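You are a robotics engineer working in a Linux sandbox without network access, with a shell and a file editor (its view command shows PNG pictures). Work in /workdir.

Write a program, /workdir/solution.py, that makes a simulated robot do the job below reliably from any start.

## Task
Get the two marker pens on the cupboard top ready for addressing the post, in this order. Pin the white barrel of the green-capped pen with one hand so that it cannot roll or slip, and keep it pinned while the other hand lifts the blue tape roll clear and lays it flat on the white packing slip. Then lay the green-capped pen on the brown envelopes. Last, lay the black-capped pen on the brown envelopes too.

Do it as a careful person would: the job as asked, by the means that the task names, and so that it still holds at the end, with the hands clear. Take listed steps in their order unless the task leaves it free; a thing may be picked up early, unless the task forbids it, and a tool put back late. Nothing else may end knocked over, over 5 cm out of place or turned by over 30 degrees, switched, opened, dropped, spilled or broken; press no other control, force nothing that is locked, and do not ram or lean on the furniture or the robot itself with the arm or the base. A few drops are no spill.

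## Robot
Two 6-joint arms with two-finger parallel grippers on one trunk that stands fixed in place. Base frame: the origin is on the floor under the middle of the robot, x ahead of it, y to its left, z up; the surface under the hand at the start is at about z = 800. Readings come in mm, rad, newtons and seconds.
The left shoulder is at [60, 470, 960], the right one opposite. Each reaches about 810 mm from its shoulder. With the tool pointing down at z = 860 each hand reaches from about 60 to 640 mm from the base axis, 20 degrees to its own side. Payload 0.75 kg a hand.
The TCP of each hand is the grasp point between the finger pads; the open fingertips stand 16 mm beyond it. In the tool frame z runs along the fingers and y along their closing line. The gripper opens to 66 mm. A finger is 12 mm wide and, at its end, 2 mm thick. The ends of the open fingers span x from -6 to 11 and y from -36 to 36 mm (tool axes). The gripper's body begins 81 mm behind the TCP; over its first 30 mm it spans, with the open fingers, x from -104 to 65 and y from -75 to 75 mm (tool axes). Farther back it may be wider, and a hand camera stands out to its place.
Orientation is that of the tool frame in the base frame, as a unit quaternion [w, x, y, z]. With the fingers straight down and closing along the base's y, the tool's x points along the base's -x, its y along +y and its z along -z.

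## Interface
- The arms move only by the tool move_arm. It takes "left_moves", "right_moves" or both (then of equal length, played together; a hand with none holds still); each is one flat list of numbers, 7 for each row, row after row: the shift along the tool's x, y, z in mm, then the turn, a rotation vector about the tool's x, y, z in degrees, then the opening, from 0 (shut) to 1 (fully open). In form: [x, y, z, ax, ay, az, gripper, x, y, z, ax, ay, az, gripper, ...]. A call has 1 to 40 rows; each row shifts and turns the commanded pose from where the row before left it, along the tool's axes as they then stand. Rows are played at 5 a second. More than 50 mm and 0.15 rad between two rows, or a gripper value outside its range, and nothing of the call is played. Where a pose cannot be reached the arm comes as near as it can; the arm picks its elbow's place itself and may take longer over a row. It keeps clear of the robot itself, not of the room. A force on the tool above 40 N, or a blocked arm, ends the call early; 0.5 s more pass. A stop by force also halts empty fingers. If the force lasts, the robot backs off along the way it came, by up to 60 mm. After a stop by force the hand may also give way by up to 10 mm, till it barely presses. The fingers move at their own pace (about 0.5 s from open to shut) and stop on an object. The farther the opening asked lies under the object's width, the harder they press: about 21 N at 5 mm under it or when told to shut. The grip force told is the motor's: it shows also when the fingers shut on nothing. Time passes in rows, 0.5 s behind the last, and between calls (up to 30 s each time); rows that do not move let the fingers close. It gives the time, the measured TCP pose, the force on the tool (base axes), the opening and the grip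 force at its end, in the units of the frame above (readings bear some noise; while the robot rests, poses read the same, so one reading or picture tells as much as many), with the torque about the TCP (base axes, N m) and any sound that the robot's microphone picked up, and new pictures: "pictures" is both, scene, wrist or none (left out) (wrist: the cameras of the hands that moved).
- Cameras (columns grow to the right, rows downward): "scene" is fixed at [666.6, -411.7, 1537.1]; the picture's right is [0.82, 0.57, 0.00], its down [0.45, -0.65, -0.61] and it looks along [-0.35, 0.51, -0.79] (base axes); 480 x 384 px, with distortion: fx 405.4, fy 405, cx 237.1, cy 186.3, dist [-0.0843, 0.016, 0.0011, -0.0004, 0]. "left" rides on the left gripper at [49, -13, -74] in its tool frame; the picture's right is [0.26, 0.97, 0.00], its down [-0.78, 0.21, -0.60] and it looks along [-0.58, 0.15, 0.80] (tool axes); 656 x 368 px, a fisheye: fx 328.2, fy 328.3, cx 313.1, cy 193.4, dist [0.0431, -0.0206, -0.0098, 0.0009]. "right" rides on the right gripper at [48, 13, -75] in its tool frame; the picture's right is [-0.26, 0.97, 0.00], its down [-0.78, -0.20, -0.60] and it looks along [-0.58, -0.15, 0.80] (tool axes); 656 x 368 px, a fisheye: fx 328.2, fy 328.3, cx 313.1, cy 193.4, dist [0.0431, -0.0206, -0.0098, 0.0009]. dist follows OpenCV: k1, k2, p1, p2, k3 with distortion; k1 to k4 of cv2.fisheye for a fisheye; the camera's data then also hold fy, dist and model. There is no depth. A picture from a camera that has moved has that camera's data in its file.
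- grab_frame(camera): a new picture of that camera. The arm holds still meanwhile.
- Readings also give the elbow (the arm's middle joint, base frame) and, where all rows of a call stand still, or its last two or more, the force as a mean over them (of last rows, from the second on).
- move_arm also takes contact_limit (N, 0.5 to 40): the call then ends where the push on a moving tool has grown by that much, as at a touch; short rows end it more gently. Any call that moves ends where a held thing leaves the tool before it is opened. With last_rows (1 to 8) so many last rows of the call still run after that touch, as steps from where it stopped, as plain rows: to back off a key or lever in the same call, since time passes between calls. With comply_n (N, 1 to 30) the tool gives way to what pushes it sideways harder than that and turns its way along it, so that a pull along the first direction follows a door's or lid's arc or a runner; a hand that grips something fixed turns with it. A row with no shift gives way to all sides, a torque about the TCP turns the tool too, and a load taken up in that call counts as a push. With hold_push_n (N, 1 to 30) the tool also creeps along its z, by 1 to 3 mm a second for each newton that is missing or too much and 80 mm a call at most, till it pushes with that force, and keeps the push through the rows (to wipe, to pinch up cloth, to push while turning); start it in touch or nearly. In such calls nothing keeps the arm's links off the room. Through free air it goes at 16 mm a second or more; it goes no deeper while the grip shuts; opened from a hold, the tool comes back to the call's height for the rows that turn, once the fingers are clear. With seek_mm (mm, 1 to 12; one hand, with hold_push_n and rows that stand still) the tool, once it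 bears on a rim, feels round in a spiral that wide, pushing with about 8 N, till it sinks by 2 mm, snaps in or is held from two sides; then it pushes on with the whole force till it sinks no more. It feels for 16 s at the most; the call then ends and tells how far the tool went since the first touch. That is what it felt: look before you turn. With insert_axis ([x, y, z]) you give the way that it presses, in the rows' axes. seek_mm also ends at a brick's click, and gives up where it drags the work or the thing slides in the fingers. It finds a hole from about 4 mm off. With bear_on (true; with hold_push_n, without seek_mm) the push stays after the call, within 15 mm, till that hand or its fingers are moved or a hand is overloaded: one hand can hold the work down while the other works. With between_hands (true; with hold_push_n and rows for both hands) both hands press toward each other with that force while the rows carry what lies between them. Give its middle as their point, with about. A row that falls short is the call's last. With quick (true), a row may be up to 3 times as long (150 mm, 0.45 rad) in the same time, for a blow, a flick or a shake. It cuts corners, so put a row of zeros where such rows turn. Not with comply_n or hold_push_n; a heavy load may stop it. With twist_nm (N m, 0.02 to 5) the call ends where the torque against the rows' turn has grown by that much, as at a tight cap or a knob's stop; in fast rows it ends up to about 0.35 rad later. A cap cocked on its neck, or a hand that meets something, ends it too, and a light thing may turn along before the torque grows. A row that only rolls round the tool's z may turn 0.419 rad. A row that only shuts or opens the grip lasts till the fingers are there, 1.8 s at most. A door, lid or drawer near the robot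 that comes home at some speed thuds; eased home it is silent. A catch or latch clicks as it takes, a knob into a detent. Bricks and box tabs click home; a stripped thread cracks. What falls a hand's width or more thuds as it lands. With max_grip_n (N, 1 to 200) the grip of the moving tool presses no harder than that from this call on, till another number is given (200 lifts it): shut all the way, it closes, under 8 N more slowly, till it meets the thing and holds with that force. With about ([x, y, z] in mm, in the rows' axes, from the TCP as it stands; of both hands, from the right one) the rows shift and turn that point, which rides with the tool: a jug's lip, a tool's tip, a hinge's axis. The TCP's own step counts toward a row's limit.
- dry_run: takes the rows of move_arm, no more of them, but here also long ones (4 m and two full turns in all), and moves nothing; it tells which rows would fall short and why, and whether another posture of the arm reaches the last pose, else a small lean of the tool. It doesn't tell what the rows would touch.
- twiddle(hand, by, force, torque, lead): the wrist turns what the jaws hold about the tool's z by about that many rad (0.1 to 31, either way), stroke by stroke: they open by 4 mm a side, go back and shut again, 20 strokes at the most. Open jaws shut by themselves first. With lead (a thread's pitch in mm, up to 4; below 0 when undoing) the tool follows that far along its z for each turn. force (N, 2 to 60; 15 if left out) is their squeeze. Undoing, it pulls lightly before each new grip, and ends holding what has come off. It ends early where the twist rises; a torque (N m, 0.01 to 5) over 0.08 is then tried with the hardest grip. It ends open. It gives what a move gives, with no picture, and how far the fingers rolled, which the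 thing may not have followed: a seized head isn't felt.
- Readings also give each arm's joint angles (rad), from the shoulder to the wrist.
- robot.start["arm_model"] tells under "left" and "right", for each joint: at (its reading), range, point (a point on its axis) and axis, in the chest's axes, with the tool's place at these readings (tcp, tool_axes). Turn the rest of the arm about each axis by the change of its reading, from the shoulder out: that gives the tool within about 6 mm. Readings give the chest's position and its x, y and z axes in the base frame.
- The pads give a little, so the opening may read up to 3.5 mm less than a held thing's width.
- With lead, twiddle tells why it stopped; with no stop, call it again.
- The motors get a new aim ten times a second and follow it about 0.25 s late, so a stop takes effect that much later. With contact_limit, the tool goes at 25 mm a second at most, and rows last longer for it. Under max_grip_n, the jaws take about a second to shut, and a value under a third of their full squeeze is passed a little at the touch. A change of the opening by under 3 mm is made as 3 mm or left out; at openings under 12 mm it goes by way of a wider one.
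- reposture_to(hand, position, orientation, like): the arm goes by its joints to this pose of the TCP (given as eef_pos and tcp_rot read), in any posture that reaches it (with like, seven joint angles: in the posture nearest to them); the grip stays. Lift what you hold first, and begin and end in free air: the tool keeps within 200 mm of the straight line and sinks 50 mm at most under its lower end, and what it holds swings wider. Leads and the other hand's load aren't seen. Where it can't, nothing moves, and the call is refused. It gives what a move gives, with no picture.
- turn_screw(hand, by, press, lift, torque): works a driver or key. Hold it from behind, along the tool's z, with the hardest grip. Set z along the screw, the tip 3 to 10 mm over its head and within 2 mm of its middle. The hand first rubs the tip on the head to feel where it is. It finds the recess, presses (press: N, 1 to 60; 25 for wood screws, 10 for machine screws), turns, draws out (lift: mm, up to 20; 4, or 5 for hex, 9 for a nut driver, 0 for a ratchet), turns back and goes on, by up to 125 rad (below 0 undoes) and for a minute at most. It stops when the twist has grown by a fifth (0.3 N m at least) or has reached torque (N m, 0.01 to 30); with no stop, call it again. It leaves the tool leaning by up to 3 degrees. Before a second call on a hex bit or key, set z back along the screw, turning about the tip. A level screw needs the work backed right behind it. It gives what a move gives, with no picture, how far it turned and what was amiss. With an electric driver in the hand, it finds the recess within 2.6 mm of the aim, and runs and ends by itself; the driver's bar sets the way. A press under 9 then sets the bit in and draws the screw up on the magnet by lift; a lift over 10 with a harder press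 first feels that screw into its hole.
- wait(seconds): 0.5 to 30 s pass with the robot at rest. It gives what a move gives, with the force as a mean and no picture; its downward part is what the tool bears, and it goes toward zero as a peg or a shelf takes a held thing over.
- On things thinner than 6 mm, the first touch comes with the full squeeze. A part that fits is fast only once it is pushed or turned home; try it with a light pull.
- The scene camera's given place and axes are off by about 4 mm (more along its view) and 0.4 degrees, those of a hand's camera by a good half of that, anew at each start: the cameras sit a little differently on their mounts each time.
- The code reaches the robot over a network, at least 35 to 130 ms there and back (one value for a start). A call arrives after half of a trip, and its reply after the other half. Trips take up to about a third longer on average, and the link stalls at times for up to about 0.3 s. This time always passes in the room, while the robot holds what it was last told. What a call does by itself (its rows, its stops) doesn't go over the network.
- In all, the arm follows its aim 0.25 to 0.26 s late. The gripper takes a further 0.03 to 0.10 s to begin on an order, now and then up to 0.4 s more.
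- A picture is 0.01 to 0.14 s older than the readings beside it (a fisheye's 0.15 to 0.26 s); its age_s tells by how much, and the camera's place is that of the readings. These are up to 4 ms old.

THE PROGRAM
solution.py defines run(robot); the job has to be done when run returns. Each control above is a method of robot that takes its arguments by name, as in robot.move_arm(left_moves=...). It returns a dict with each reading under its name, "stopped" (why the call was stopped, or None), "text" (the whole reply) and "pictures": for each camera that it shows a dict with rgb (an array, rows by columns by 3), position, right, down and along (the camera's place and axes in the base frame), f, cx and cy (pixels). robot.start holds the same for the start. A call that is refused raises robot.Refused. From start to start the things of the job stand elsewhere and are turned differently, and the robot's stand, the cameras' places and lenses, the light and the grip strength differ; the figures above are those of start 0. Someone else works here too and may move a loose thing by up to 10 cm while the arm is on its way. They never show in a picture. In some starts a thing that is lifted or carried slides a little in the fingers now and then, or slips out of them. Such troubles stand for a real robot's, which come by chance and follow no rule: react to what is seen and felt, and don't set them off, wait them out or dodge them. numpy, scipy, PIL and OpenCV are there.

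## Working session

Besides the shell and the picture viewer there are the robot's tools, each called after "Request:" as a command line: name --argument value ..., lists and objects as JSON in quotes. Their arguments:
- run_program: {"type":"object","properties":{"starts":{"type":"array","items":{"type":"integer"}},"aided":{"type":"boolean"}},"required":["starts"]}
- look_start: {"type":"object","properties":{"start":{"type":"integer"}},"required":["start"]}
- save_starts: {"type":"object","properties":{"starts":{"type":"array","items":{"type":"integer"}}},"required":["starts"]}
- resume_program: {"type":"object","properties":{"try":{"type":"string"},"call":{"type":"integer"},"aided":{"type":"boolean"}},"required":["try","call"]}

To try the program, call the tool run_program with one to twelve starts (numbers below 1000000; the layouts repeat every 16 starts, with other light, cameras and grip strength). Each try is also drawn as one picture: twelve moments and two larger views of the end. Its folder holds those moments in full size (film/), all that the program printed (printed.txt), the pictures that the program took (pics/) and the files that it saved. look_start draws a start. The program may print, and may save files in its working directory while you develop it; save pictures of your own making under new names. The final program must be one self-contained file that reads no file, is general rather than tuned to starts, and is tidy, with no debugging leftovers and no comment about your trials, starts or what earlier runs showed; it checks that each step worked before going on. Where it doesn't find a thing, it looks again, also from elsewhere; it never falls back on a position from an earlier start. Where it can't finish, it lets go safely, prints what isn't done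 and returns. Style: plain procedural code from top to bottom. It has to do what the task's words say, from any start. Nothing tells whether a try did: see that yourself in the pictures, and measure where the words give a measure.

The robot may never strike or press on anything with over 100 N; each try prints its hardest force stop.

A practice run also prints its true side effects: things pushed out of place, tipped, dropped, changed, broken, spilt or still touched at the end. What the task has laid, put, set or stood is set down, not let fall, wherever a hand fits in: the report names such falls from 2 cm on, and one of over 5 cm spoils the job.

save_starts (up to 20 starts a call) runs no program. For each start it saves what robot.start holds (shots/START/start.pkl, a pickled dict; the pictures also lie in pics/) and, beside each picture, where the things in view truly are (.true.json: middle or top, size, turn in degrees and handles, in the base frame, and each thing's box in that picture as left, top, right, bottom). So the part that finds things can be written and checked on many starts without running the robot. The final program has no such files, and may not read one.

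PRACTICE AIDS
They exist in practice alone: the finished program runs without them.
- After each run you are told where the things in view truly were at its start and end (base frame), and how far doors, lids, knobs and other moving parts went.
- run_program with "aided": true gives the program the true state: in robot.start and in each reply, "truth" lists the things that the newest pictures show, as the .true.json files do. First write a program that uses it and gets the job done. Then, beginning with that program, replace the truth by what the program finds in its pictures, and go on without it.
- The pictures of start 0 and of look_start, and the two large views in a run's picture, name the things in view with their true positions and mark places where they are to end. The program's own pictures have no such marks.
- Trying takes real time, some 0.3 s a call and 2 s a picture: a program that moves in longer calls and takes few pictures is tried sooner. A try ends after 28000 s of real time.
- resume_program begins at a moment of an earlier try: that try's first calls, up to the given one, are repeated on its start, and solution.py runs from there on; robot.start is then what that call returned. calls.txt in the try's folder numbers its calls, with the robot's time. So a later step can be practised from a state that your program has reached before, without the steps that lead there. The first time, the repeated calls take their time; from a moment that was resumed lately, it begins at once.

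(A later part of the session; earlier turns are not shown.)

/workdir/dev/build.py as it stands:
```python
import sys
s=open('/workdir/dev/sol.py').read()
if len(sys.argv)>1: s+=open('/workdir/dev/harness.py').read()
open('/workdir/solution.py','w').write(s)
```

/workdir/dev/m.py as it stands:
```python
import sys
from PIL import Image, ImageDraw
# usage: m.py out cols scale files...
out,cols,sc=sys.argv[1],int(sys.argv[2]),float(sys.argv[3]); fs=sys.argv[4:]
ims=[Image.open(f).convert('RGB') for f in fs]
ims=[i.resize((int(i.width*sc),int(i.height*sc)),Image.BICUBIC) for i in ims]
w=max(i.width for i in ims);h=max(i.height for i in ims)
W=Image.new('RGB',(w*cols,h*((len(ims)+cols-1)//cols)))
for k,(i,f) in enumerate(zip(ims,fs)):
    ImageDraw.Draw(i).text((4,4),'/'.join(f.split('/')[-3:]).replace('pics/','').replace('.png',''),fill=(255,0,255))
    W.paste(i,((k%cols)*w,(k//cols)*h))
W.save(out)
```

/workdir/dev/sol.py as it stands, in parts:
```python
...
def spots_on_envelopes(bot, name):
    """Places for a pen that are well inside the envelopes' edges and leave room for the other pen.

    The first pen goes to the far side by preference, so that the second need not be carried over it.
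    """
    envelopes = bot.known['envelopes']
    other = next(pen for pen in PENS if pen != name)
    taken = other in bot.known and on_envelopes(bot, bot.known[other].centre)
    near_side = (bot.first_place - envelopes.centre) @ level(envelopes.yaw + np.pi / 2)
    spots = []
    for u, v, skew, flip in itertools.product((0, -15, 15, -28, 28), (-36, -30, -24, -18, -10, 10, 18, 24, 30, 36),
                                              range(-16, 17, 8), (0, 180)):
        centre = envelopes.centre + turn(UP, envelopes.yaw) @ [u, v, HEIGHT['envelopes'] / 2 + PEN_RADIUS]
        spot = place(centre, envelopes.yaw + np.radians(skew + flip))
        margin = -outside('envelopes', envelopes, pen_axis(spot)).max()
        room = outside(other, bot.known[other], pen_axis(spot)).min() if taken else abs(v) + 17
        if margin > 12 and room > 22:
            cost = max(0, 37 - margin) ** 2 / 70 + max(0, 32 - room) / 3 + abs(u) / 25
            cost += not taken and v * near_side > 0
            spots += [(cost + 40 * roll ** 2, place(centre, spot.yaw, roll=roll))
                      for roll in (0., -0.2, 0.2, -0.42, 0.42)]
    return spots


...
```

View /workdir/runs/025_start4007/film.png

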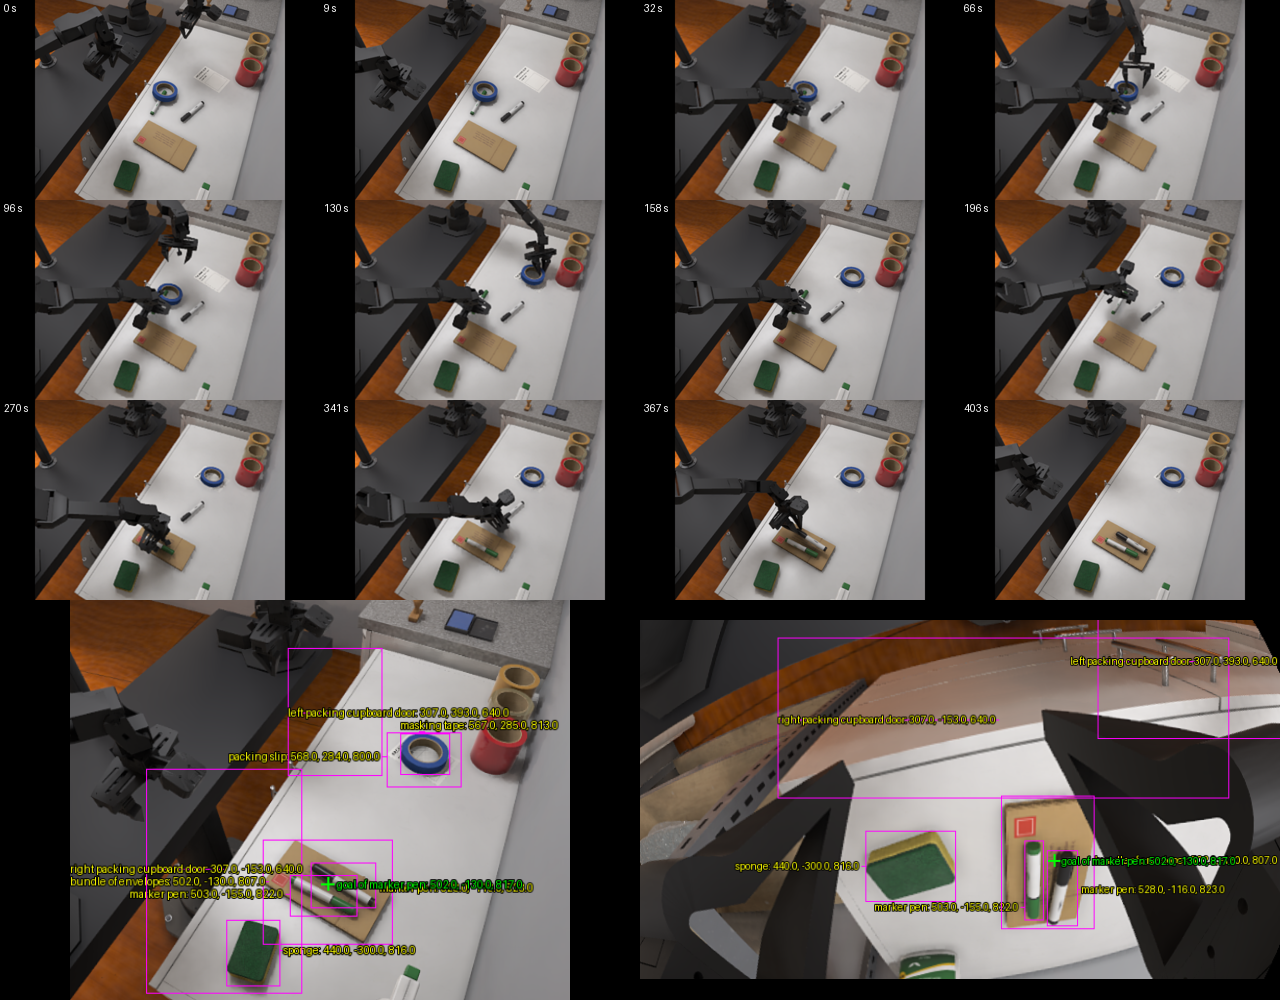

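```bash
cd /workdir; ls runs/025_start4007/film
```

```text
00_0s.png
01_9s.png
02_32s.png
03_66s.png
04_96s.png
05_130s.png
06_158s.png
07_196s.png
08_270s.png
09_341s.png
10_367s.png
11_403s.png
```

Request:
run_program --starts '[4012,4013,4014,4015,4016,4017,4018,4020,4024,4025,4026,4028]'

```text
start 4012: the program ran to its end; ended at 409 s after 289 calls; force stops 0; side effects: none; picture: runs/026_start4012/film.png
truly, at the start (base frame, mm): marker pen middle [400.0, 39.0, 809.0], turned 90.0 degrees; masking tape middle [401.0, 98.0, 822.0], turned -89.0 degrees; packing slip middle [415.0, 260.0, 800.0], turned 153.0 degrees; bundle of envelopes middle [557.0, -100.0, 807.0], turned 101.0 degrees; marker pen middle [601.0, 124.0, 809.0], turned -159.0 degrees; sponge middle [440.0, -300.0, 816.0]; right packing cupboard door middle [307.0, -153.0, 640.0], turned to 0.0 degrees (shut 0.0, open 108.0); spray bottle trigger middle [680.0, -303.0, 1025.0], turned to -0.0 degrees (shut 0.0, open 20.0); spray bottle middle [680.0, -340.0, 935.0], turned -90.0 degrees; packing tape roll middle [720.0, 356.0, 872.0], turned -90.0 degrees
truly, at the end (base frame, mm): marker pen middle [537.0, -102.0, 823.0], turned 95.0 degrees; masking tape middle [413.0, 265.0, 813.0], turned -52.0 degrees; packing slip middle [415.0, 260.0, 800.0], turned 153.0 degrees; bundle of envelopes middle [557.0, -100.0, 807.0], turned 101.0 degrees; marker pen middle [588.0, -116.0, 822.0], turned 91.0 degrees; sponge middle [440.0, -300.0, 816.0]; right packing cupboard door middle [307.0, -153.0, 640.0], turned to 0.0 degrees (shut 0.0, open 108.0); left packing cupboard door middle [307.0, 393.0, 640.0], turned to 0.0 degrees (shut 0.0, open 108.0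)
truly, parts that move: right packing cupboard door turns from 0 (shut) to 108 (open) degrees: 0 at the start, 0 to 0 on the way, 0 at the end; spray bottle trigger turns from 0 (shut) to 20 (open) degrees: -0 at the start, -0 to -0 on the way, -0 at the end; left packing cupboard door turns from 0 (shut) to 108 (open) degrees: 0 at the start, 0 to 0 on the way, 0 at the end
All done.

start 4013: the program ran to its end; ended at 427 s after 308 calls; force stops 0; side effects: none; picture: runs/026_start4013/film.png
truly, at the start (base frame, mm): marker pen middle [400.0, 39.0, 809.0], turned 90.0 degrees; masking tape middle [401.0, 98.0, 822.0], turned -89.0 degrees; packing slip middle [404.0, 377.0, 800.0], turned 35.0 degrees; bundle of envelopes middle [501.0, -139.0, 807.0], turned 3.0 degrees; marker pen middle [517.0, 103.0, 809.0], turned 76.0 degrees; sponge middle [440.0, -300.0, 816.0]; right packing cupboard door middle [307.0, -153.0, 640.0], turned to 0.0 degrees (shut 0.0, open 108.0); spray bottle trigger middle [680.0, -303.0, 1025.0], turned to -0.0 degrees (shut 0.0, open 20.0); spray bottle middle [680.0, -340.0, 935.0], turned -90.0 degrees
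truly, at the end (base frame, mm): marker pen middle [498.0, -149.0, 823.0], turned 5.0 degrees; masking tape middle [403.0, 375.0, 813.0], turned -85.0 degrees; packing slip middle [404.0, 377.0, 800.0], turned 35.0 degrees; bundle of envelopes middle [501.0, -139.0, 807.0], turned 3.0 degrees; marker pen middle [487.0, -109.0, 823.0], turned 5.0 degrees; sponge middle [440.0, -300.0, 816.0]; right packing cupboard door middle [307.0, -153.0, 640.0], turned to 0.0 degrees (shut 0.0, open 108.0); left packing cupboard door middle [307.0, 393.0, 640.0], turned to 0.0 degrees (shut 0.0, open 108.0)
truly, parts that move: right packing cupboard door turns from 0 (shut) to 108 (open) degrees: 0 at the start, 0 to 0 on the way, 0 at the end; spray bottle trigger turns from 0 (shut) to 20 (open) degrees: -0 at the start, -0 to -0 on the way, -0 at the end; left packing cupboard door turns from 0 (shut) to 108 (open) degrees: 0 at the start, 0 to 0 on the way, 0 at the end
All done.

start 4014: the program ran to its end; ended at 323 s after 227 calls; force stops 0; side effects: none; picture: runs/026_start4014/film.png
truly, at the start (base frame, mm): marker pen middle [400.0, 39.0, 809.0], turned 90.0 degrees; masking tape middle [401.0, 98.0, 822.0], turned -89.0 degrees; packing slip middle [552.0, 288.0, 800.0], turned -149.0 degrees; bundle of envelopes middle [489.0, -127.0, 807.0], turned 176.0 degrees; marker pen middle [570.0, -10.0, 809.0], turned -24.0 degrees; sponge middle [440.0, -300.0, 816.0]; right packing cupboard door middle [307.0, -153.0, 640.0], turned to 0.0 degrees (shut 0.0, open 108.0)
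truly, at the end (base frame, mm): marker pen middle [479.0, -140.0, 823.0], turned -1.0 degrees; masking tape middle [554.0, 289.0, 813.0], turned -41.0 degrees; packing slip middle [553.0, 288.0, 800.0], turned -149.0 degrees; bundle of envelopes middle [489.0, -127.0, 807.0], turned 176.0 degrees; marker pen middle [486.0, -96.0, 823.0], turned -5.0 degrees; sponge middle [440.0, -300.0, 816.0]; right packing cupboard door middle [307.0, -153.0, 640.0], turned to 0.0 degrees (shut 0.0, open 108.0); left packing cupboard door middle [307.0, 393.0, 640.0], turned to 0.0 degrees (shut 0.0, open 108.0)
truly, parts that move: right packing cupboard door turns from 0 (shut) to 108 (open) degrees: 0 at the start, 0 to 0 on the way, 0 at the end; left packing cupboard door turns from 0 (shut) to 108 (open) degrees: 0 at the start, 0 to 0 on the way, 0 at the end; spray bottle trigger turns from 0 (shut) to 20 (open) degrees: -0 at the start, -0 to -0 on the way, -0 at the end
All done.

start 4015: the program ran to its end; ended at 523 s after 375 calls; force stops 1, the hardest at 40 N; side effects: none; picture: runs/026_start4015/film.png
truly, at the start (base frame, mm): marker pen middle [450.0, 89.0, 809.0], turned 90.0 degrees; masking tape middle [451.0, 148.0, 822.0], turned -89.0 degrees; packing slip middle [570.0, 401.0, 800.0], turned -101.0 degrees; bundle of envelopes middle [510.0, -100.0, 807.0], turned 0.0 degrees; marker pen middle [601.0, 84.0, 809.0], turned 15.0 degrees; sponge middle [490.0, -250.0, 816.0]; packing tape roll middle [770.0, 406.0, 872.0], turned -90.0 degrees; left packing cupboard door middle [357.0, 443.0, 640.0], turned to 0.0 degrees (shut 0.0, open 108.0); packing tape roll middle [770.0, 406.0, 824.0], turned -90.0 degrees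; right packing cupboard door middle [357.0, -103.0, 640.0], turned to 0.0 degrees (shut 0.0, open 108.0); packing tape roll middle [770.0, 518.0, 872.0], turned -90.0 degrees
truly, at the end (base frame, mm): marker pen middle [501.0, -128.0, 823.0], turned 0.0 degrees; masking tape middle [564.0, 412.0, 813.0], turned 5.0 degrees; packing slip middle [571.0, 401.0, 800.0], turned -101.0 degrees; bundle of envelopes middle [511.0, -100.0, 807.0], turned 0.0 degrees; marker pen middle [521.0, -87.0, 823.0], turned -1.0 degrees; sponge middle [490.0, -250.0, 816.0]; right packing cupboard door middle [357.0, -103.0, 640.0], turned to 0.0 degrees (shut 0.0, open 108.0)
truly, parts that move: left packing cupboard door turns from 0 (shut) to 108 (open) degrees: 0 at the start, 0 to 0 on the way, 0 at the end; right packing cupboard door turns from 0 (shut) to 108 (open) degrees: 0 at the start, 0 to 0 on the way, 0 at the end; spray bottle trigger turns from 0 (shut) to 20 (open) degrees: -0 at the start, -0 to -0 on the way, -0 at the end
All done.

start 4016: the program ran to its end; ended at 352 s after 254 calls; force stops 0; side effects: none; picture: runs/026_start4016/film.png
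truly, at the start (base frame, mm): marker pen middle [400.0, 39.0, 809.0], turned 90.0 degrees; masking tape middle [401.0, 98.0, 822.0], turned -89.0 degrees; packing slip middle [554.0, 229.0, 800.0], turned 1.0 degrees; bundle of envelopes middle [429.0, -128.0, 807.0], turned -7.0 degrees; marker pen middle [619.0, -43.0, 809.0], turned 101.0 degrees; sponge middle [440.0, -300.0, 816.0]; right packing cupboard door middle [307.0, -153.0, 640.0], turned to 0.0 degrees (shut 0.0, open 108.0); spray bottle trigger middle [680.0, -303.0, 1025.0], turned to -0.0 degrees (shut 0.0, open 20.0); spray bottle middle [680.0, -340.0, 935.0], turned -90.0 degrees; packing tape roll middle [720.0, 356.0, 872.0], turned -90.0 degrees
truly, at the end (base frame, mm): marker pen middle [425.0, -125.0, 823.0], turned -14.0 degrees; masking tape middle [543.0, 230.0, 813.0], turned -58.0 degrees; packing slip middle [554.0, 229.0, 800.0], turned 1.0 degrees; bundle of envelopes middle [426.0, -137.0, 807.0], turned -7.0 degrees; marker pen middle [421.0, -158.0, 823.0], turned -4.0 degrees; sponge middle [440.0, -300.0, 816.0]; right packing cupboard door middle [307.0, -153.0, 640.0], turned to 0.0 degrees (shut 0.0, open 108.0); left packing cupboard door middle [307.0, 393.0, 640.0], turned to 0.0 degrees (shut 0.0, open 108.0)
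truly, parts that move: right packing cupboard door turns from 0 (shut) to 108 (open) degrees: 0 at the start, 0 to 0 on the way, 0 at the end; spray bottle trigger turns from 0 (shut) to 20 (open) degrees: -0 at the start, -0 to -0 on the way, -0 at the end; left packing cupboard door turns from 0 (shut) to 108 (open) degrees: 0 at the start, 0 to 0 on the way, 0 at the end
All done.

start 4017: the program ran to its end; ended at 427 s after 308 calls; force stops 0; side effects: none; picture: runs/026_start4017/film.png
truly, at the start (base frame, mm): marker pen middle [450.0, 89.0, 809.0], turned 90.0 degrees; masking tape middle [451.0, 148.0, 822.0], turned -89.0 degrees; packing slip middle [557.0, 381.0, 800.0], turned 127.0 degrees; bundle of envelopes middle [510.0, -100.0, 807.0], turned 0.0 degrees; marker pen middle [602.0, 55.0, 809.0], turned -91.0 degrees; sponge middle [490.0, -250.0, 816.0]; right packing cupboard door middle [357.0, -103.0, 640.0], turned to 0.0 degrees (shut 0.0, open 108.0)
truly, at the end (base frame, mm): marker pen middle [499.0, -105.0, 823.0], turned -2.0 degrees; masking tape middle [553.0, 385.0, 813.0], turned -29.0 degrees; packing slip middle [557.0, 381.0, 800.0], turned 127.0 degrees; bundle of envelopes middle [510.0, -101.0, 807.0], turned 0.0 degrees; marker pen middle [486.0, -59.0, 823.0], turned -178.0 degrees; sponge middle [490.0, -250.0, 816.0]; right packing cupboard door middle [357.0, -103.0, 640.0], turned to 0.0 degrees (shut 0.0, open 108.0)
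truly, parts that move: right packing cupboard door turns from 0 (shut) to 108 (open) degrees: 0 at the start, 0 to 0 on the way, 0 at the end; spray bottle trigger turns from 0 (shut) to 20 (open) degrees: -0 at the start, -0 to -0 on the way, -0 at the end; left packing cupboard door turns from 0 (shut) to 108 (open) degrees: 0 at the start, 0 to 0 on the way, 0 at the end
All done.

start 4018: the program ran to its end; ended at 409 s after 295 calls; force stops 0; side effects: none; picture: runs/026_start4018/film.png
truly, at the start (base frame, mm): marker pen middle [400.0, 39.0, 809.0], turned 90.0 degrees; masking tape middle [401.0, 98.0, 822.0], turned -89.0 degrees; packing slip middle [476.0, 228.0, 800.0], turned -49.0 degrees; bundle of envelopes middle [445.0, -166.0, 807.0], turned 2.0 degrees; marker pen middle [604.0, 99.0, 809.0], turned -98.0 degrees; sponge middle [440.0, -300.0, 816.0]; right packing cupboard door middle [307.0, -153.0, 640.0], turned to 0.0 degrees (shut 0.0, open 108.0); spray bottle trigger middle [680.0, -303.0, 1025.0], turned to -0.0 degrees (shut 0.0, open 20.0); spray bottle middle [680.0, -340.0, 935.0], turned -90.0 degrees
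truly, at the end (base frame, mm): marker pen middle [434.0, -181.0, 823.0], turned 8.0 degrees; masking tape middle [477.0, 227.0, 813.0], turned -57.0 degrees; packing slip middle [476.0, 228.0, 800.0], turned -49.0 degrees; bundle of envelopes middle [445.0, -166.0, 807.0], turned 2.0 degrees; marker pen middle [442.0, -143.0, 823.0], turned 4.0 degrees; sponge middle [440.0, -300.0, 816.0]; right packing cupboard door middle [307.0, -153.0, 640.0], turned to 0.0 degrees (shut 0.0, open 108.0); left packing cupboard door middle [307.0, 393.0, 640.0], turned to 0.0 degrees (shut 0.0, open 108.0)
truly, parts that move: right packing cupboard door turns from 0 (shut) to 108 (open) degrees: 0 at the start, 0 to 0 on the way, 0 at the end; spray bottle trigger turns from 0 (shut) to 20 (open) degrees: -0 at the start, -0 to -0 on the way, -0 at the end; left packing cupboard door turns from 0 (shut) to 108 (open) degrees: 0 at the start, 0 to 0 on the way, 0 at the end
All done.

start 4020: the program ran to its end; ended at 458 s after 327 calls; force stops 0; side effects: none; picture: runs/026_start4020/film.png
truly, at the start (base frame, mm): marker pen middle [400.0, 39.0, 809.0], turned 90.0 degrees; masking tape middle [401.0, 98.0, 822.0], turned -89.0 degrees; packing slip middle [462.0, 258.0, 800.0], turned 117.0 degrees; bundle of envelopes middle [472.0, -137.0, 807.0], turned 24.0 degrees; marker pen middle [591.0, 105.0, 809.0], turned -149.0 degrees; sponge middle [440.0, -300.0, 816.0]; right packing cupboard door middle [307.0, -153.0, 640.0], turned to 0.0 degrees (shut 0.0, open 108.0); spray bottle trigger middle [680.0, -303.0, 1025.0], turned to -0.0 degrees (shut 0.0, open 20.0); spray bottle middle [680.0, -340.0, 935.0], turned -90.0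 degrees
truly, at the end (base frame, mm): marker pen middle [479.0, -156.0, 823.0], turned 22.0 degrees; masking tape middle [465.0, 255.0, 813.0], turned -87.0 degrees; packing slip middle [462.0, 258.0, 800.0], turned 117.0 degrees; bundle of envelopes middle [472.0, -137.0, 807.0], turned 24.0 degrees; marker pen middle [474.0, -107.0, 823.0], turned -154.0 degrees; sponge middle [440.0, -300.0, 816.0]; right packing cupboard door middle [307.0, -153.0, 640.0], turned to 0.0 degrees (shut 0.0, open 108.0); left packing cupboard door middle [307.0, 393.0, 640.0], turned to 0.0 degrees (shut 0.0, open 108.0)
truly, parts that move: right packing cupboard door turns from 0 (shut) to 108 (open) degrees: 0 at the start, 0 to 0 on the way, 0 at the end; spray bottle trigger turns from 0 (shut) to 20 (open) degrees: -0 at the start, -0 to -0 on the way, -0 at the end; left packing cupboard door turns from 0 (shut) to 108 (open) degrees: 0 at the start, 0 to 0 on the way, 0 at the end
The tape roll slipped out of the fingers.
All done.

start 4024: the program ran to its end; ended at 467 s after 353 calls; force stops 0; side effects: none; picture: runs/026_start4024/film.png
truly, at the start (base frame, mm): marker pen middle [400.0, 39.0, 809.0], turned 90.0 degrees; masking tape middle [401.0, 98.0, 822.0], turned -89.0 degrees; packing slip middle [533.0, 216.0, 800.0], turned 46.0 degrees; bundle of envelopes middle [436.0, -144.0, 807.0], turned 180.0 degrees; marker pen middle [600.0, -5.0, 809.0], turned 149.0 degrees; sponge middle [440.0, -300.0, 816.0]; right packing cupboard door middle [307.0, -153.0, 640.0], turned to 0.0 degrees (shut 0.0, open 108.0); spray bottle trigger middle [680.0, -303.0, 1025.0], turned to -0.0 degrees (shut 0.0, open 20.0); spray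 bottle middle [680.0, -340.0, 935.0], turned -90.0 degrees; packing tape roll middle [720.0, 356.0, 872.0], turned -90.0 degrees
truly, at the end (base frame, mm): marker pen middle [428.0, -158.0, 823.0], turned -3.0 degrees; masking tape middle [532.0, 221.0, 813.0], turned -57.0 degrees; packing slip middle [533.0, 216.0, 800.0], turned 46.0 degrees; bundle of envelopes middle [433.0, -149.0, 807.0], turned -180.0 degrees; marker pen middle [438.0, -110.0, 823.0], turned -179.0 degrees; sponge middle [440.0, -300.0, 816.0]; right packing cupboard door middle [307.0, -153.0, 640.0], turned to 0.0 degrees (shut 0.0, open 108.0); left packing cupboard door middle [307.0, 393.0, 640.0], turned to 0.0 degrees (shut 0.0, open 108.0)
truly, parts that move: right packing cupboard door turns from 0 (shut) to 108 (open) degrees: 0 at the start, 0 to 0 on the way, 0 at the end; spray bottle trigger turns from 0 (shut) to 20 (open) degrees: -0 at the start, -0 to -0 on the way, -0 at the end; left packing cupboard door turns from 0 (shut) to 108 (open) degrees: 0 at the start, 0 to 0 on the way, 0 at the end
All done.

start 4025: the program ran to its end; ended at 332 s after 228 calls; force stops 0; side effects: none; picture: runs/026_start4025/film.png
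truly, at the start (base frame, mm): marker pen middle [450.0, -111.0, 809.0], turned 90.0 degrees; masking tape middle [451.0, -52.0, 822.0], turned -89.0 degrees; packing slip middle [463.0, 152.0, 800.0], turned -20.0 degrees; bundle of envelopes middle [500.0, -291.0, 807.0], turned -169.0 degrees; marker pen middle [707.0, -172.0, 809.0], turned -21.0 degrees; sponge middle [490.0, -450.0, 816.0]; right packing cupboard door middle [357.0, -303.0, 640.0], turned to 0.0 degrees (shut 0.0, open 108.0); spray bottle trigger middle [730.0, -453.0, 1025.0], turned to -0.0 degrees (shut 0.0, open 20.0)
truly, at the end (base frame, mm): marker pen middle [493.0, -309.0, 823.0], turned 9.0 degrees; masking tape middle [453.0, 155.0, 813.0], turned -98.0 degrees; packing slip middle [463.0, 152.0, 800.0], turned -20.0 degrees; bundle of envelopes middle [498.0, -291.0, 807.0], turned -169.0 degrees; marker pen middle [491.0, -258.0, 824.0], turned 12.0 degrees; left packing cupboard door middle [357.0, 243.0, 640.0], turned to 0.0 degrees (shut 0.0, open 108.0); right packing cupboard door middle [357.0, -303.0, 640.0], turned to 0.0 degrees (shut 0.0, open 108.0); sponge middle [490.0, -450.0, 816.0]
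truly, parts that move: right packing cupboard door turns from 0 (shut) to 108 (open) degrees: 0 at the start, 0 to 0 on the way, 0 at the end; spray bottle trigger turns from 0 (shut) to 20 (open) degrees: -0 at the start, -0 to -0 on the way, -0 at the end; left packing cupboard door turns from 0 (shut) to 108 (open) degrees: 0 at the start, 0 to 0 on the way, 0 at the end
All done.

start 4026: the program ran to its end; ended at 306 s after 226 calls; force stops 0; side effects: none; picture: runs/026_start4026/film.png
truly, at the start (base frame, mm): marker pen middle [450.0, -111.0, 809.0], turned 90.0 degrees; masking tape middle [451.0, -52.0, 822.0], turned -89.0 degrees; packing slip middle [553.0, 216.0, 800.0], turned 107.0 degrees; bundle of envelopes middle [499.0, -303.0, 807.0], turned -171.0 degrees; marker pen middle [679.0, -133.0, 809.0], turned 51.0 degrees; sponge middle [490.0, -450.0, 816.0]
truly, at the end (base frame, mm): marker pen middle [496.0, -314.0, 823.0], turned 11.0 degrees; masking tape middle [555.0, 212.0, 813.0], turned -59.0 degrees; packing slip middle [554.0, 215.0, 800.0], turned 107.0 degrees; bundle of envelopes middle [497.0, -303.0, 807.0], turned -171.0 degrees; marker pen middle [479.0, -281.0, 823.0], turned 11.0 degrees; left packing cupboard door middle [357.0, 243.0, 640.0], turned to 0.0 degrees (shut 0.0, open 108.0); sponge middle [490.0, -450.0, 816.0]; right packing cupboard door middle [357.0, -303.0, 640.0], turned to 0.0 degrees (shut 0.0, open 108.0)
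truly, parts that move: left packing cupboard door turns from 0 (shut) to 108 (open) degrees: 0 at the start, 0 to 0 on the way, 0 at the end; right packing cupboard door turns from 0 (shut) to 108 (open) degrees: 0 at the start, 0 to 0 on the way, 0 at the end; spray bottle trigger turns from 0 (shut) to 20 (open) degrees: -0 at the start, -0 to -0 on the way, -0 at the end
All done.

start 4028: the program ran to its end; ended at 432 s after 303 calls; force stops 0; side effects: none; picture: runs/026_start4028/film.png
truly, at the start (base frame, mm): marker pen middle [400.0, 39.0, 809.0], turned 90.0 degrees; masking tape middle [401.0, 98.0, 822.0], turned -89.0 degrees; packing slip middle [415.0, 260.0, 800.0], turned 153.0 degrees; bundle of envelopes middle [557.0, -100.0, 807.0], turned 101.0 degrees; marker pen middle [601.0, 124.0, 809.0], turned -159.0 degrees; sponge middle [440.0, -300.0, 816.0]; right packing cupboard door middle [307.0, -153.0, 640.0], turned to 0.0 degrees (shut 0.0, open 108.0); spray bottle trigger middle [680.0, -303.0, 1025.0], turned to -0.0 degrees (shut 0.0, open 20.0); spray bottle middle [680.0, -340.0, 935.0], turned -90.0 degrees
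truly, at the end (base frame, mm): marker pen middle [549.0, -106.0, 822.0], turned 95.0 degrees; masking tape middle [411.0, 260.0, 813.0], turned -90.0 degrees; packing slip middle [415.0, 260.0, 800.0], turned 153.0 degrees; bundle of envelopes middle [556.0, -100.0, 807.0], turned 101.0 degrees; marker pen middle [594.0, -108.0, 823.0], turned 99.0 degrees; sponge middle [440.0, -300.0, 816.0]; right packing cupboard door middle [307.0, -153.0, 640.0], turned to 0.0 degrees (shut 0.0, open 108.0); left packing cupboard door middle [307.0, 393.0, 640.0], turned to 0.0 degrees (shut 0.0, open 108.0)
truly, parts that move: right packing cupboard door turns from 0 (shut) to 108 (open) degrees: 0 at the start, 0 to 0 on the way, 0 at the end; spray bottle trigger turns from 0 (shut) to 20 (open) degrees: -0 at the start, -0 to -0 on the way, -0 at the end; left packing cupboard door turns from 0 (shut) to 108 (open) degrees: 0 at the start, 0 to 0 on the way, 0 at the end
All done.
```

```bash
cd /workdir; for s in 4015 4016 4024; do echo $s $(ls runs/026_start$s/pics | grep png | sed 's/.png//; s/_scene/s/; s/_right/R/; s/_left/L/' | tr '\n' ' '); grep -v "move_arm$\|grab_frame$" runs/026_start$s/calls.txt | head -5; done; P=runs/026_start4016/pics; python dev/m.py dev/v.png 4 0.5 $(ls $P/*.png | tail -16)
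```

```text
4015 000L 000R 000s 006s 007s 008s 009s 010s 015R 025R 051L 060L 082s 105L 110s 111s 127s 128s 132R 138R 145R 151R 160L 166L 224R 231R 265s 286R 294L 299L 356R 362R 393s 414R 418s
4016 000L 000R 000s 003s 004s 005s 006s 007s 012R 022R 048L 058L 078s 101L 106s 107s 122s 123s 127R 132R 139R 144R 149s 154R 161R 196s 215R 220R 226R 232R 264s 285R 288s
4024 000L 000R 000s 003s 004s 005s 006s 007s 011L 020R 031R 055L 064L 085s 108L 113s 114s 129s 130s 134R 140R 148R 179s 198R 208L 216L 279R 286R 315s 336R 338R 343R 388R 392s
```

View /workdir/dev/v.png

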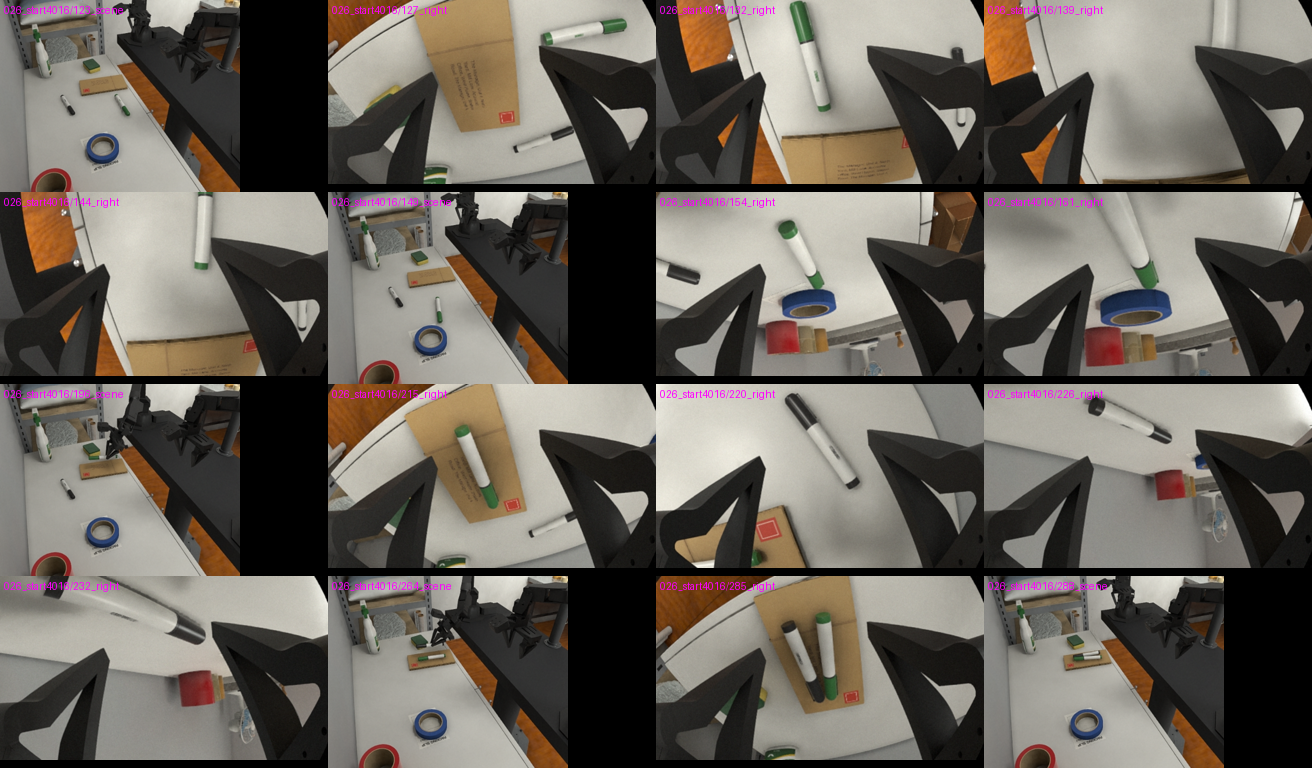

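```bash
cd /workdir; P=runs/026_start4024/pics; Q=runs/026_start4015/pics; python dev/m.py dev/v.png 4 0.5 $P/198_right.png $P/336_right.png $P/343_right.png $P/388_right.png $Q/138_right.png $Q/145_right.png $Q/151_right.png $Q/160_left.png
```

```text
(no output)
```

View /workdir/dev/v.png

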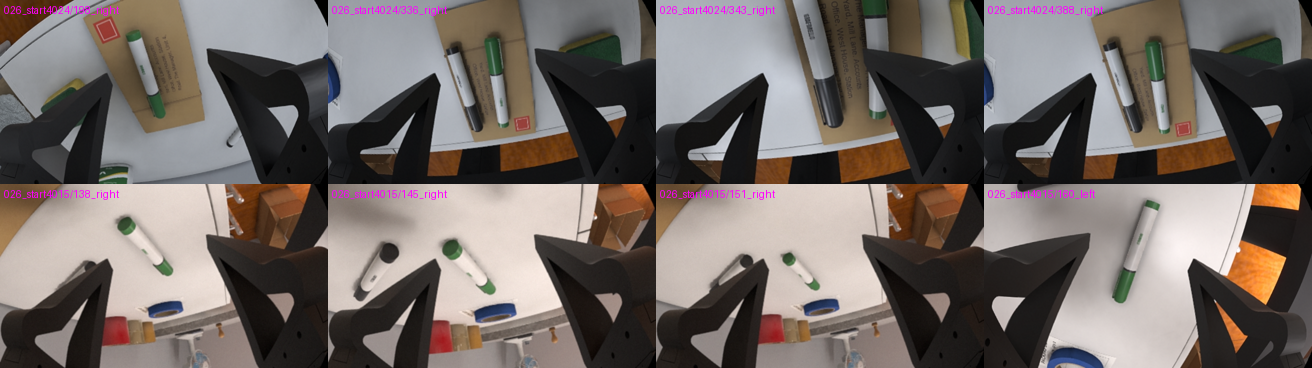

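```bash
cd /workdir/dev; python - <<'EOF'
s=open('sol.py').read()
def rep(a,b,n=1):
    global s
    assert s.count(a)==n,(a,s.count(a))
    s=s.replace(a,b)
rep('''    for u, v, skew, flip in itertools.product((0, -15, 15, -28, 28), (-36, -30, -24, -18, -10, 10, 18, 24, 30, 36),
                                              range(-16, 17, 8), (0, 180)):
''','''    across = [side * distance for side in (-1, 1) for distance in (14, 18, 22, 26, 30, 35)]
    for u, v, skew, flip in itertools.product((0, -15, 15, -28, 28), across, range(-16, 17, 8), (0, 180)):
''')
rep("if taken else abs(v) + 17","if taken else abs(v) + 10")
open('sol.py','w').write(s)
EOF
cp sol.py sol_v10.py; timeout 280 python fake.py | sed 's/gR(p[23]0 s-\?0 r-\?0 o34.*)>[0-9.]*) g/g/' | cut -c1-200; timeout 280 python fake.py 0 40 | grep -i "draw\|stop\|not done\|no longer" | cut -c1-260
```

```text
(0, None)  n150 4s gR(p20 s-0 r0 o2 d554 t2.4>0.7 m35) bR(p-39 s30 r6 o14 d581 t-1.0>1.8 m35)  
(1, None)  n193 5s gR(p-30 s10 r0 o13 d579 t-0.7>1.2 m35) bL(p36 s-20 r6 o1 d570 t-2.2>-1.6) bR(p-30 s0 r0 o2 d563 t-0.7>1.1 m35)  {'table': (15.06, 124)}
(2, None)  n185 4s gR(p-20 s0 r0 o2 d558 t-0.8>0.9 m35) bL(p29 s-10 r6 o14 d581 t-1.9>-2.2) bR(p10 s-0 r0 o1 d559 t2.2>0.6 m35)  
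(3, None)  n191 3s gR(p-20 s0 r0 o2 d558 t-0.8>0.9 m35) bL(p29 s0 r0 o2 d577 t2.3>2.1) bR(p10 s-0 r-0 o1 d548 t-1.7>-2.4 m35)  
(4, None)  n191 4s gR(p-20 s0 r0 o2 d558 t-0.8>0.3 m35) bL(p29 s10 r-6 o1 d573 t1.8>1.8) bR(p-10 s0 r0 o1 d539 t1.0>0.4 m35)  
(5, None)  n144 1s gR(p10 s-0 r0 o1 d544 t2.4>0.7 m35) bR(p29 s0 r0 o2 d570 t-2.6>-1.7 m35)  
(6, None)  n148 2s gR(p-10 s-0 r0 o1 d547 t-0.7>0.7 m35) bR(p-30 s0 r6 o1 d543 t-0.6>1.3 m35)  
(7, None)  n148 4s gR(p-20 s0 r0 o2 d558 t-0.8>1.0 m35) bR(p-30 s10 r0 o43 d580 t-0.4>1.4 m35)  
(8, None)  n187 3s gR(p-20 s0 r0 o2 d558 t-0.8>1.0 m35) bL(p36 s-10 r0 o28 d573 t2.5>1.8) bR(p10 s-0 r-0 o1 d548 t-1.7>-2.3 m35)  {'table': (15.88, 118)}
(9, None)  n146 5s gR(p-20 s0 r0 o2 d488 t-1.2>0.3 m35) bR(p36 s-10 r6 o29 d584 t-2.1>-1.7 m35)  {'twist': (0.14, 144), 'table': (15.06, 117)}
(10, None)  n148 6s gR(p-20 s0 r0 o2 d488 t-1.2>0.3 m35) bR(p-39 s0 r6 o1 d577 t-0.7>1.5 m35)  
(11, None)  n189 7s gR(p20 s0 r0 o2 d516 t2.2>2.3 m35) bL(p-30 s0 r0 o2 d533 t0.7>0.1) bR(p20 s-0 r0 o2 d500 t1.6>2.2 m35)  
(12, None)  n191 26s gR(p20 s-0 r-0 o2 d554 t2.4>1.7 m34) bL(p29 s10 r0 o2 d572 t2.1>2.2) bR(p20 s10 r0 o2 d548 t1.2>1.8 m35)  
(13, None)  n193 5s gR(p-20 s0 r0 o2 d558 t-0.8>0.8 m35) bL(p10 s0 r6 o1 d554 t-1.9>-2.2) bR(p-20 s0 r0 o2 d551 t-0.6>0.9 m35)  
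(14, None)  n189 4s gR(p-20 s-0 r0 o2 d558 t-0.8>1.0 m35) bL(p36 s-0 r0 o13 d569 t2.5>1.5) bR(p20 s0 r0 o2 d545 t-1.9>-2.1 m35)  {'table': (15.88, 120)}
(15, None)  n191 4s gR(p-30 s10 r0 o13 d579 t-0.7>1.2 m35) bL(p29 s10 r-6 o1 d575 t2.1>1.9) bR(p29 s-10 r0 o2 d553 t-2.1>-2.0 m35)  
```

```bash
cd /workdir/dev; timeout 570 python fake.py 1000 1048 > /tmp/f.txt; wc -l < /tmp/f.txt; grep -i "draw\|stop\|not done\|no longer" /tmp/f.txt | cut -c1-300
```

```text
48
(12, 1005) e[476,-90],-119 b[658,84],-120 n216 5s gR(p29 s0 r0 o2 d529 t2.2>2.4 m35) DRAW bL(p29 s-30 r12 o1 d581 t-1.8>-1.9) bR(p-10 s0 r0 o1 d555 t-0.5>-0.3 m35)  {'bend': (0.11, 125), 'table': (10.05, 124)}
(15, 1024) e[523,-98],-47 b[697,146],65 n215 15s gR(p-30 s10 r0 o13 d579 t-0.7>1.8 m35) DRAW bL(p36 s40 r-6 o1 d585 t1.8>1.4) bR(p20 s0 r6 o1 d583 t-2.5>-1.4 m35)  {'bend': (0.12, 125), 'table': (10.05, 124)}
```

```bash
cd /workdir/dev; python build.py; cmp sol.py ../solution.py && echo plain
```

```text
plain
```

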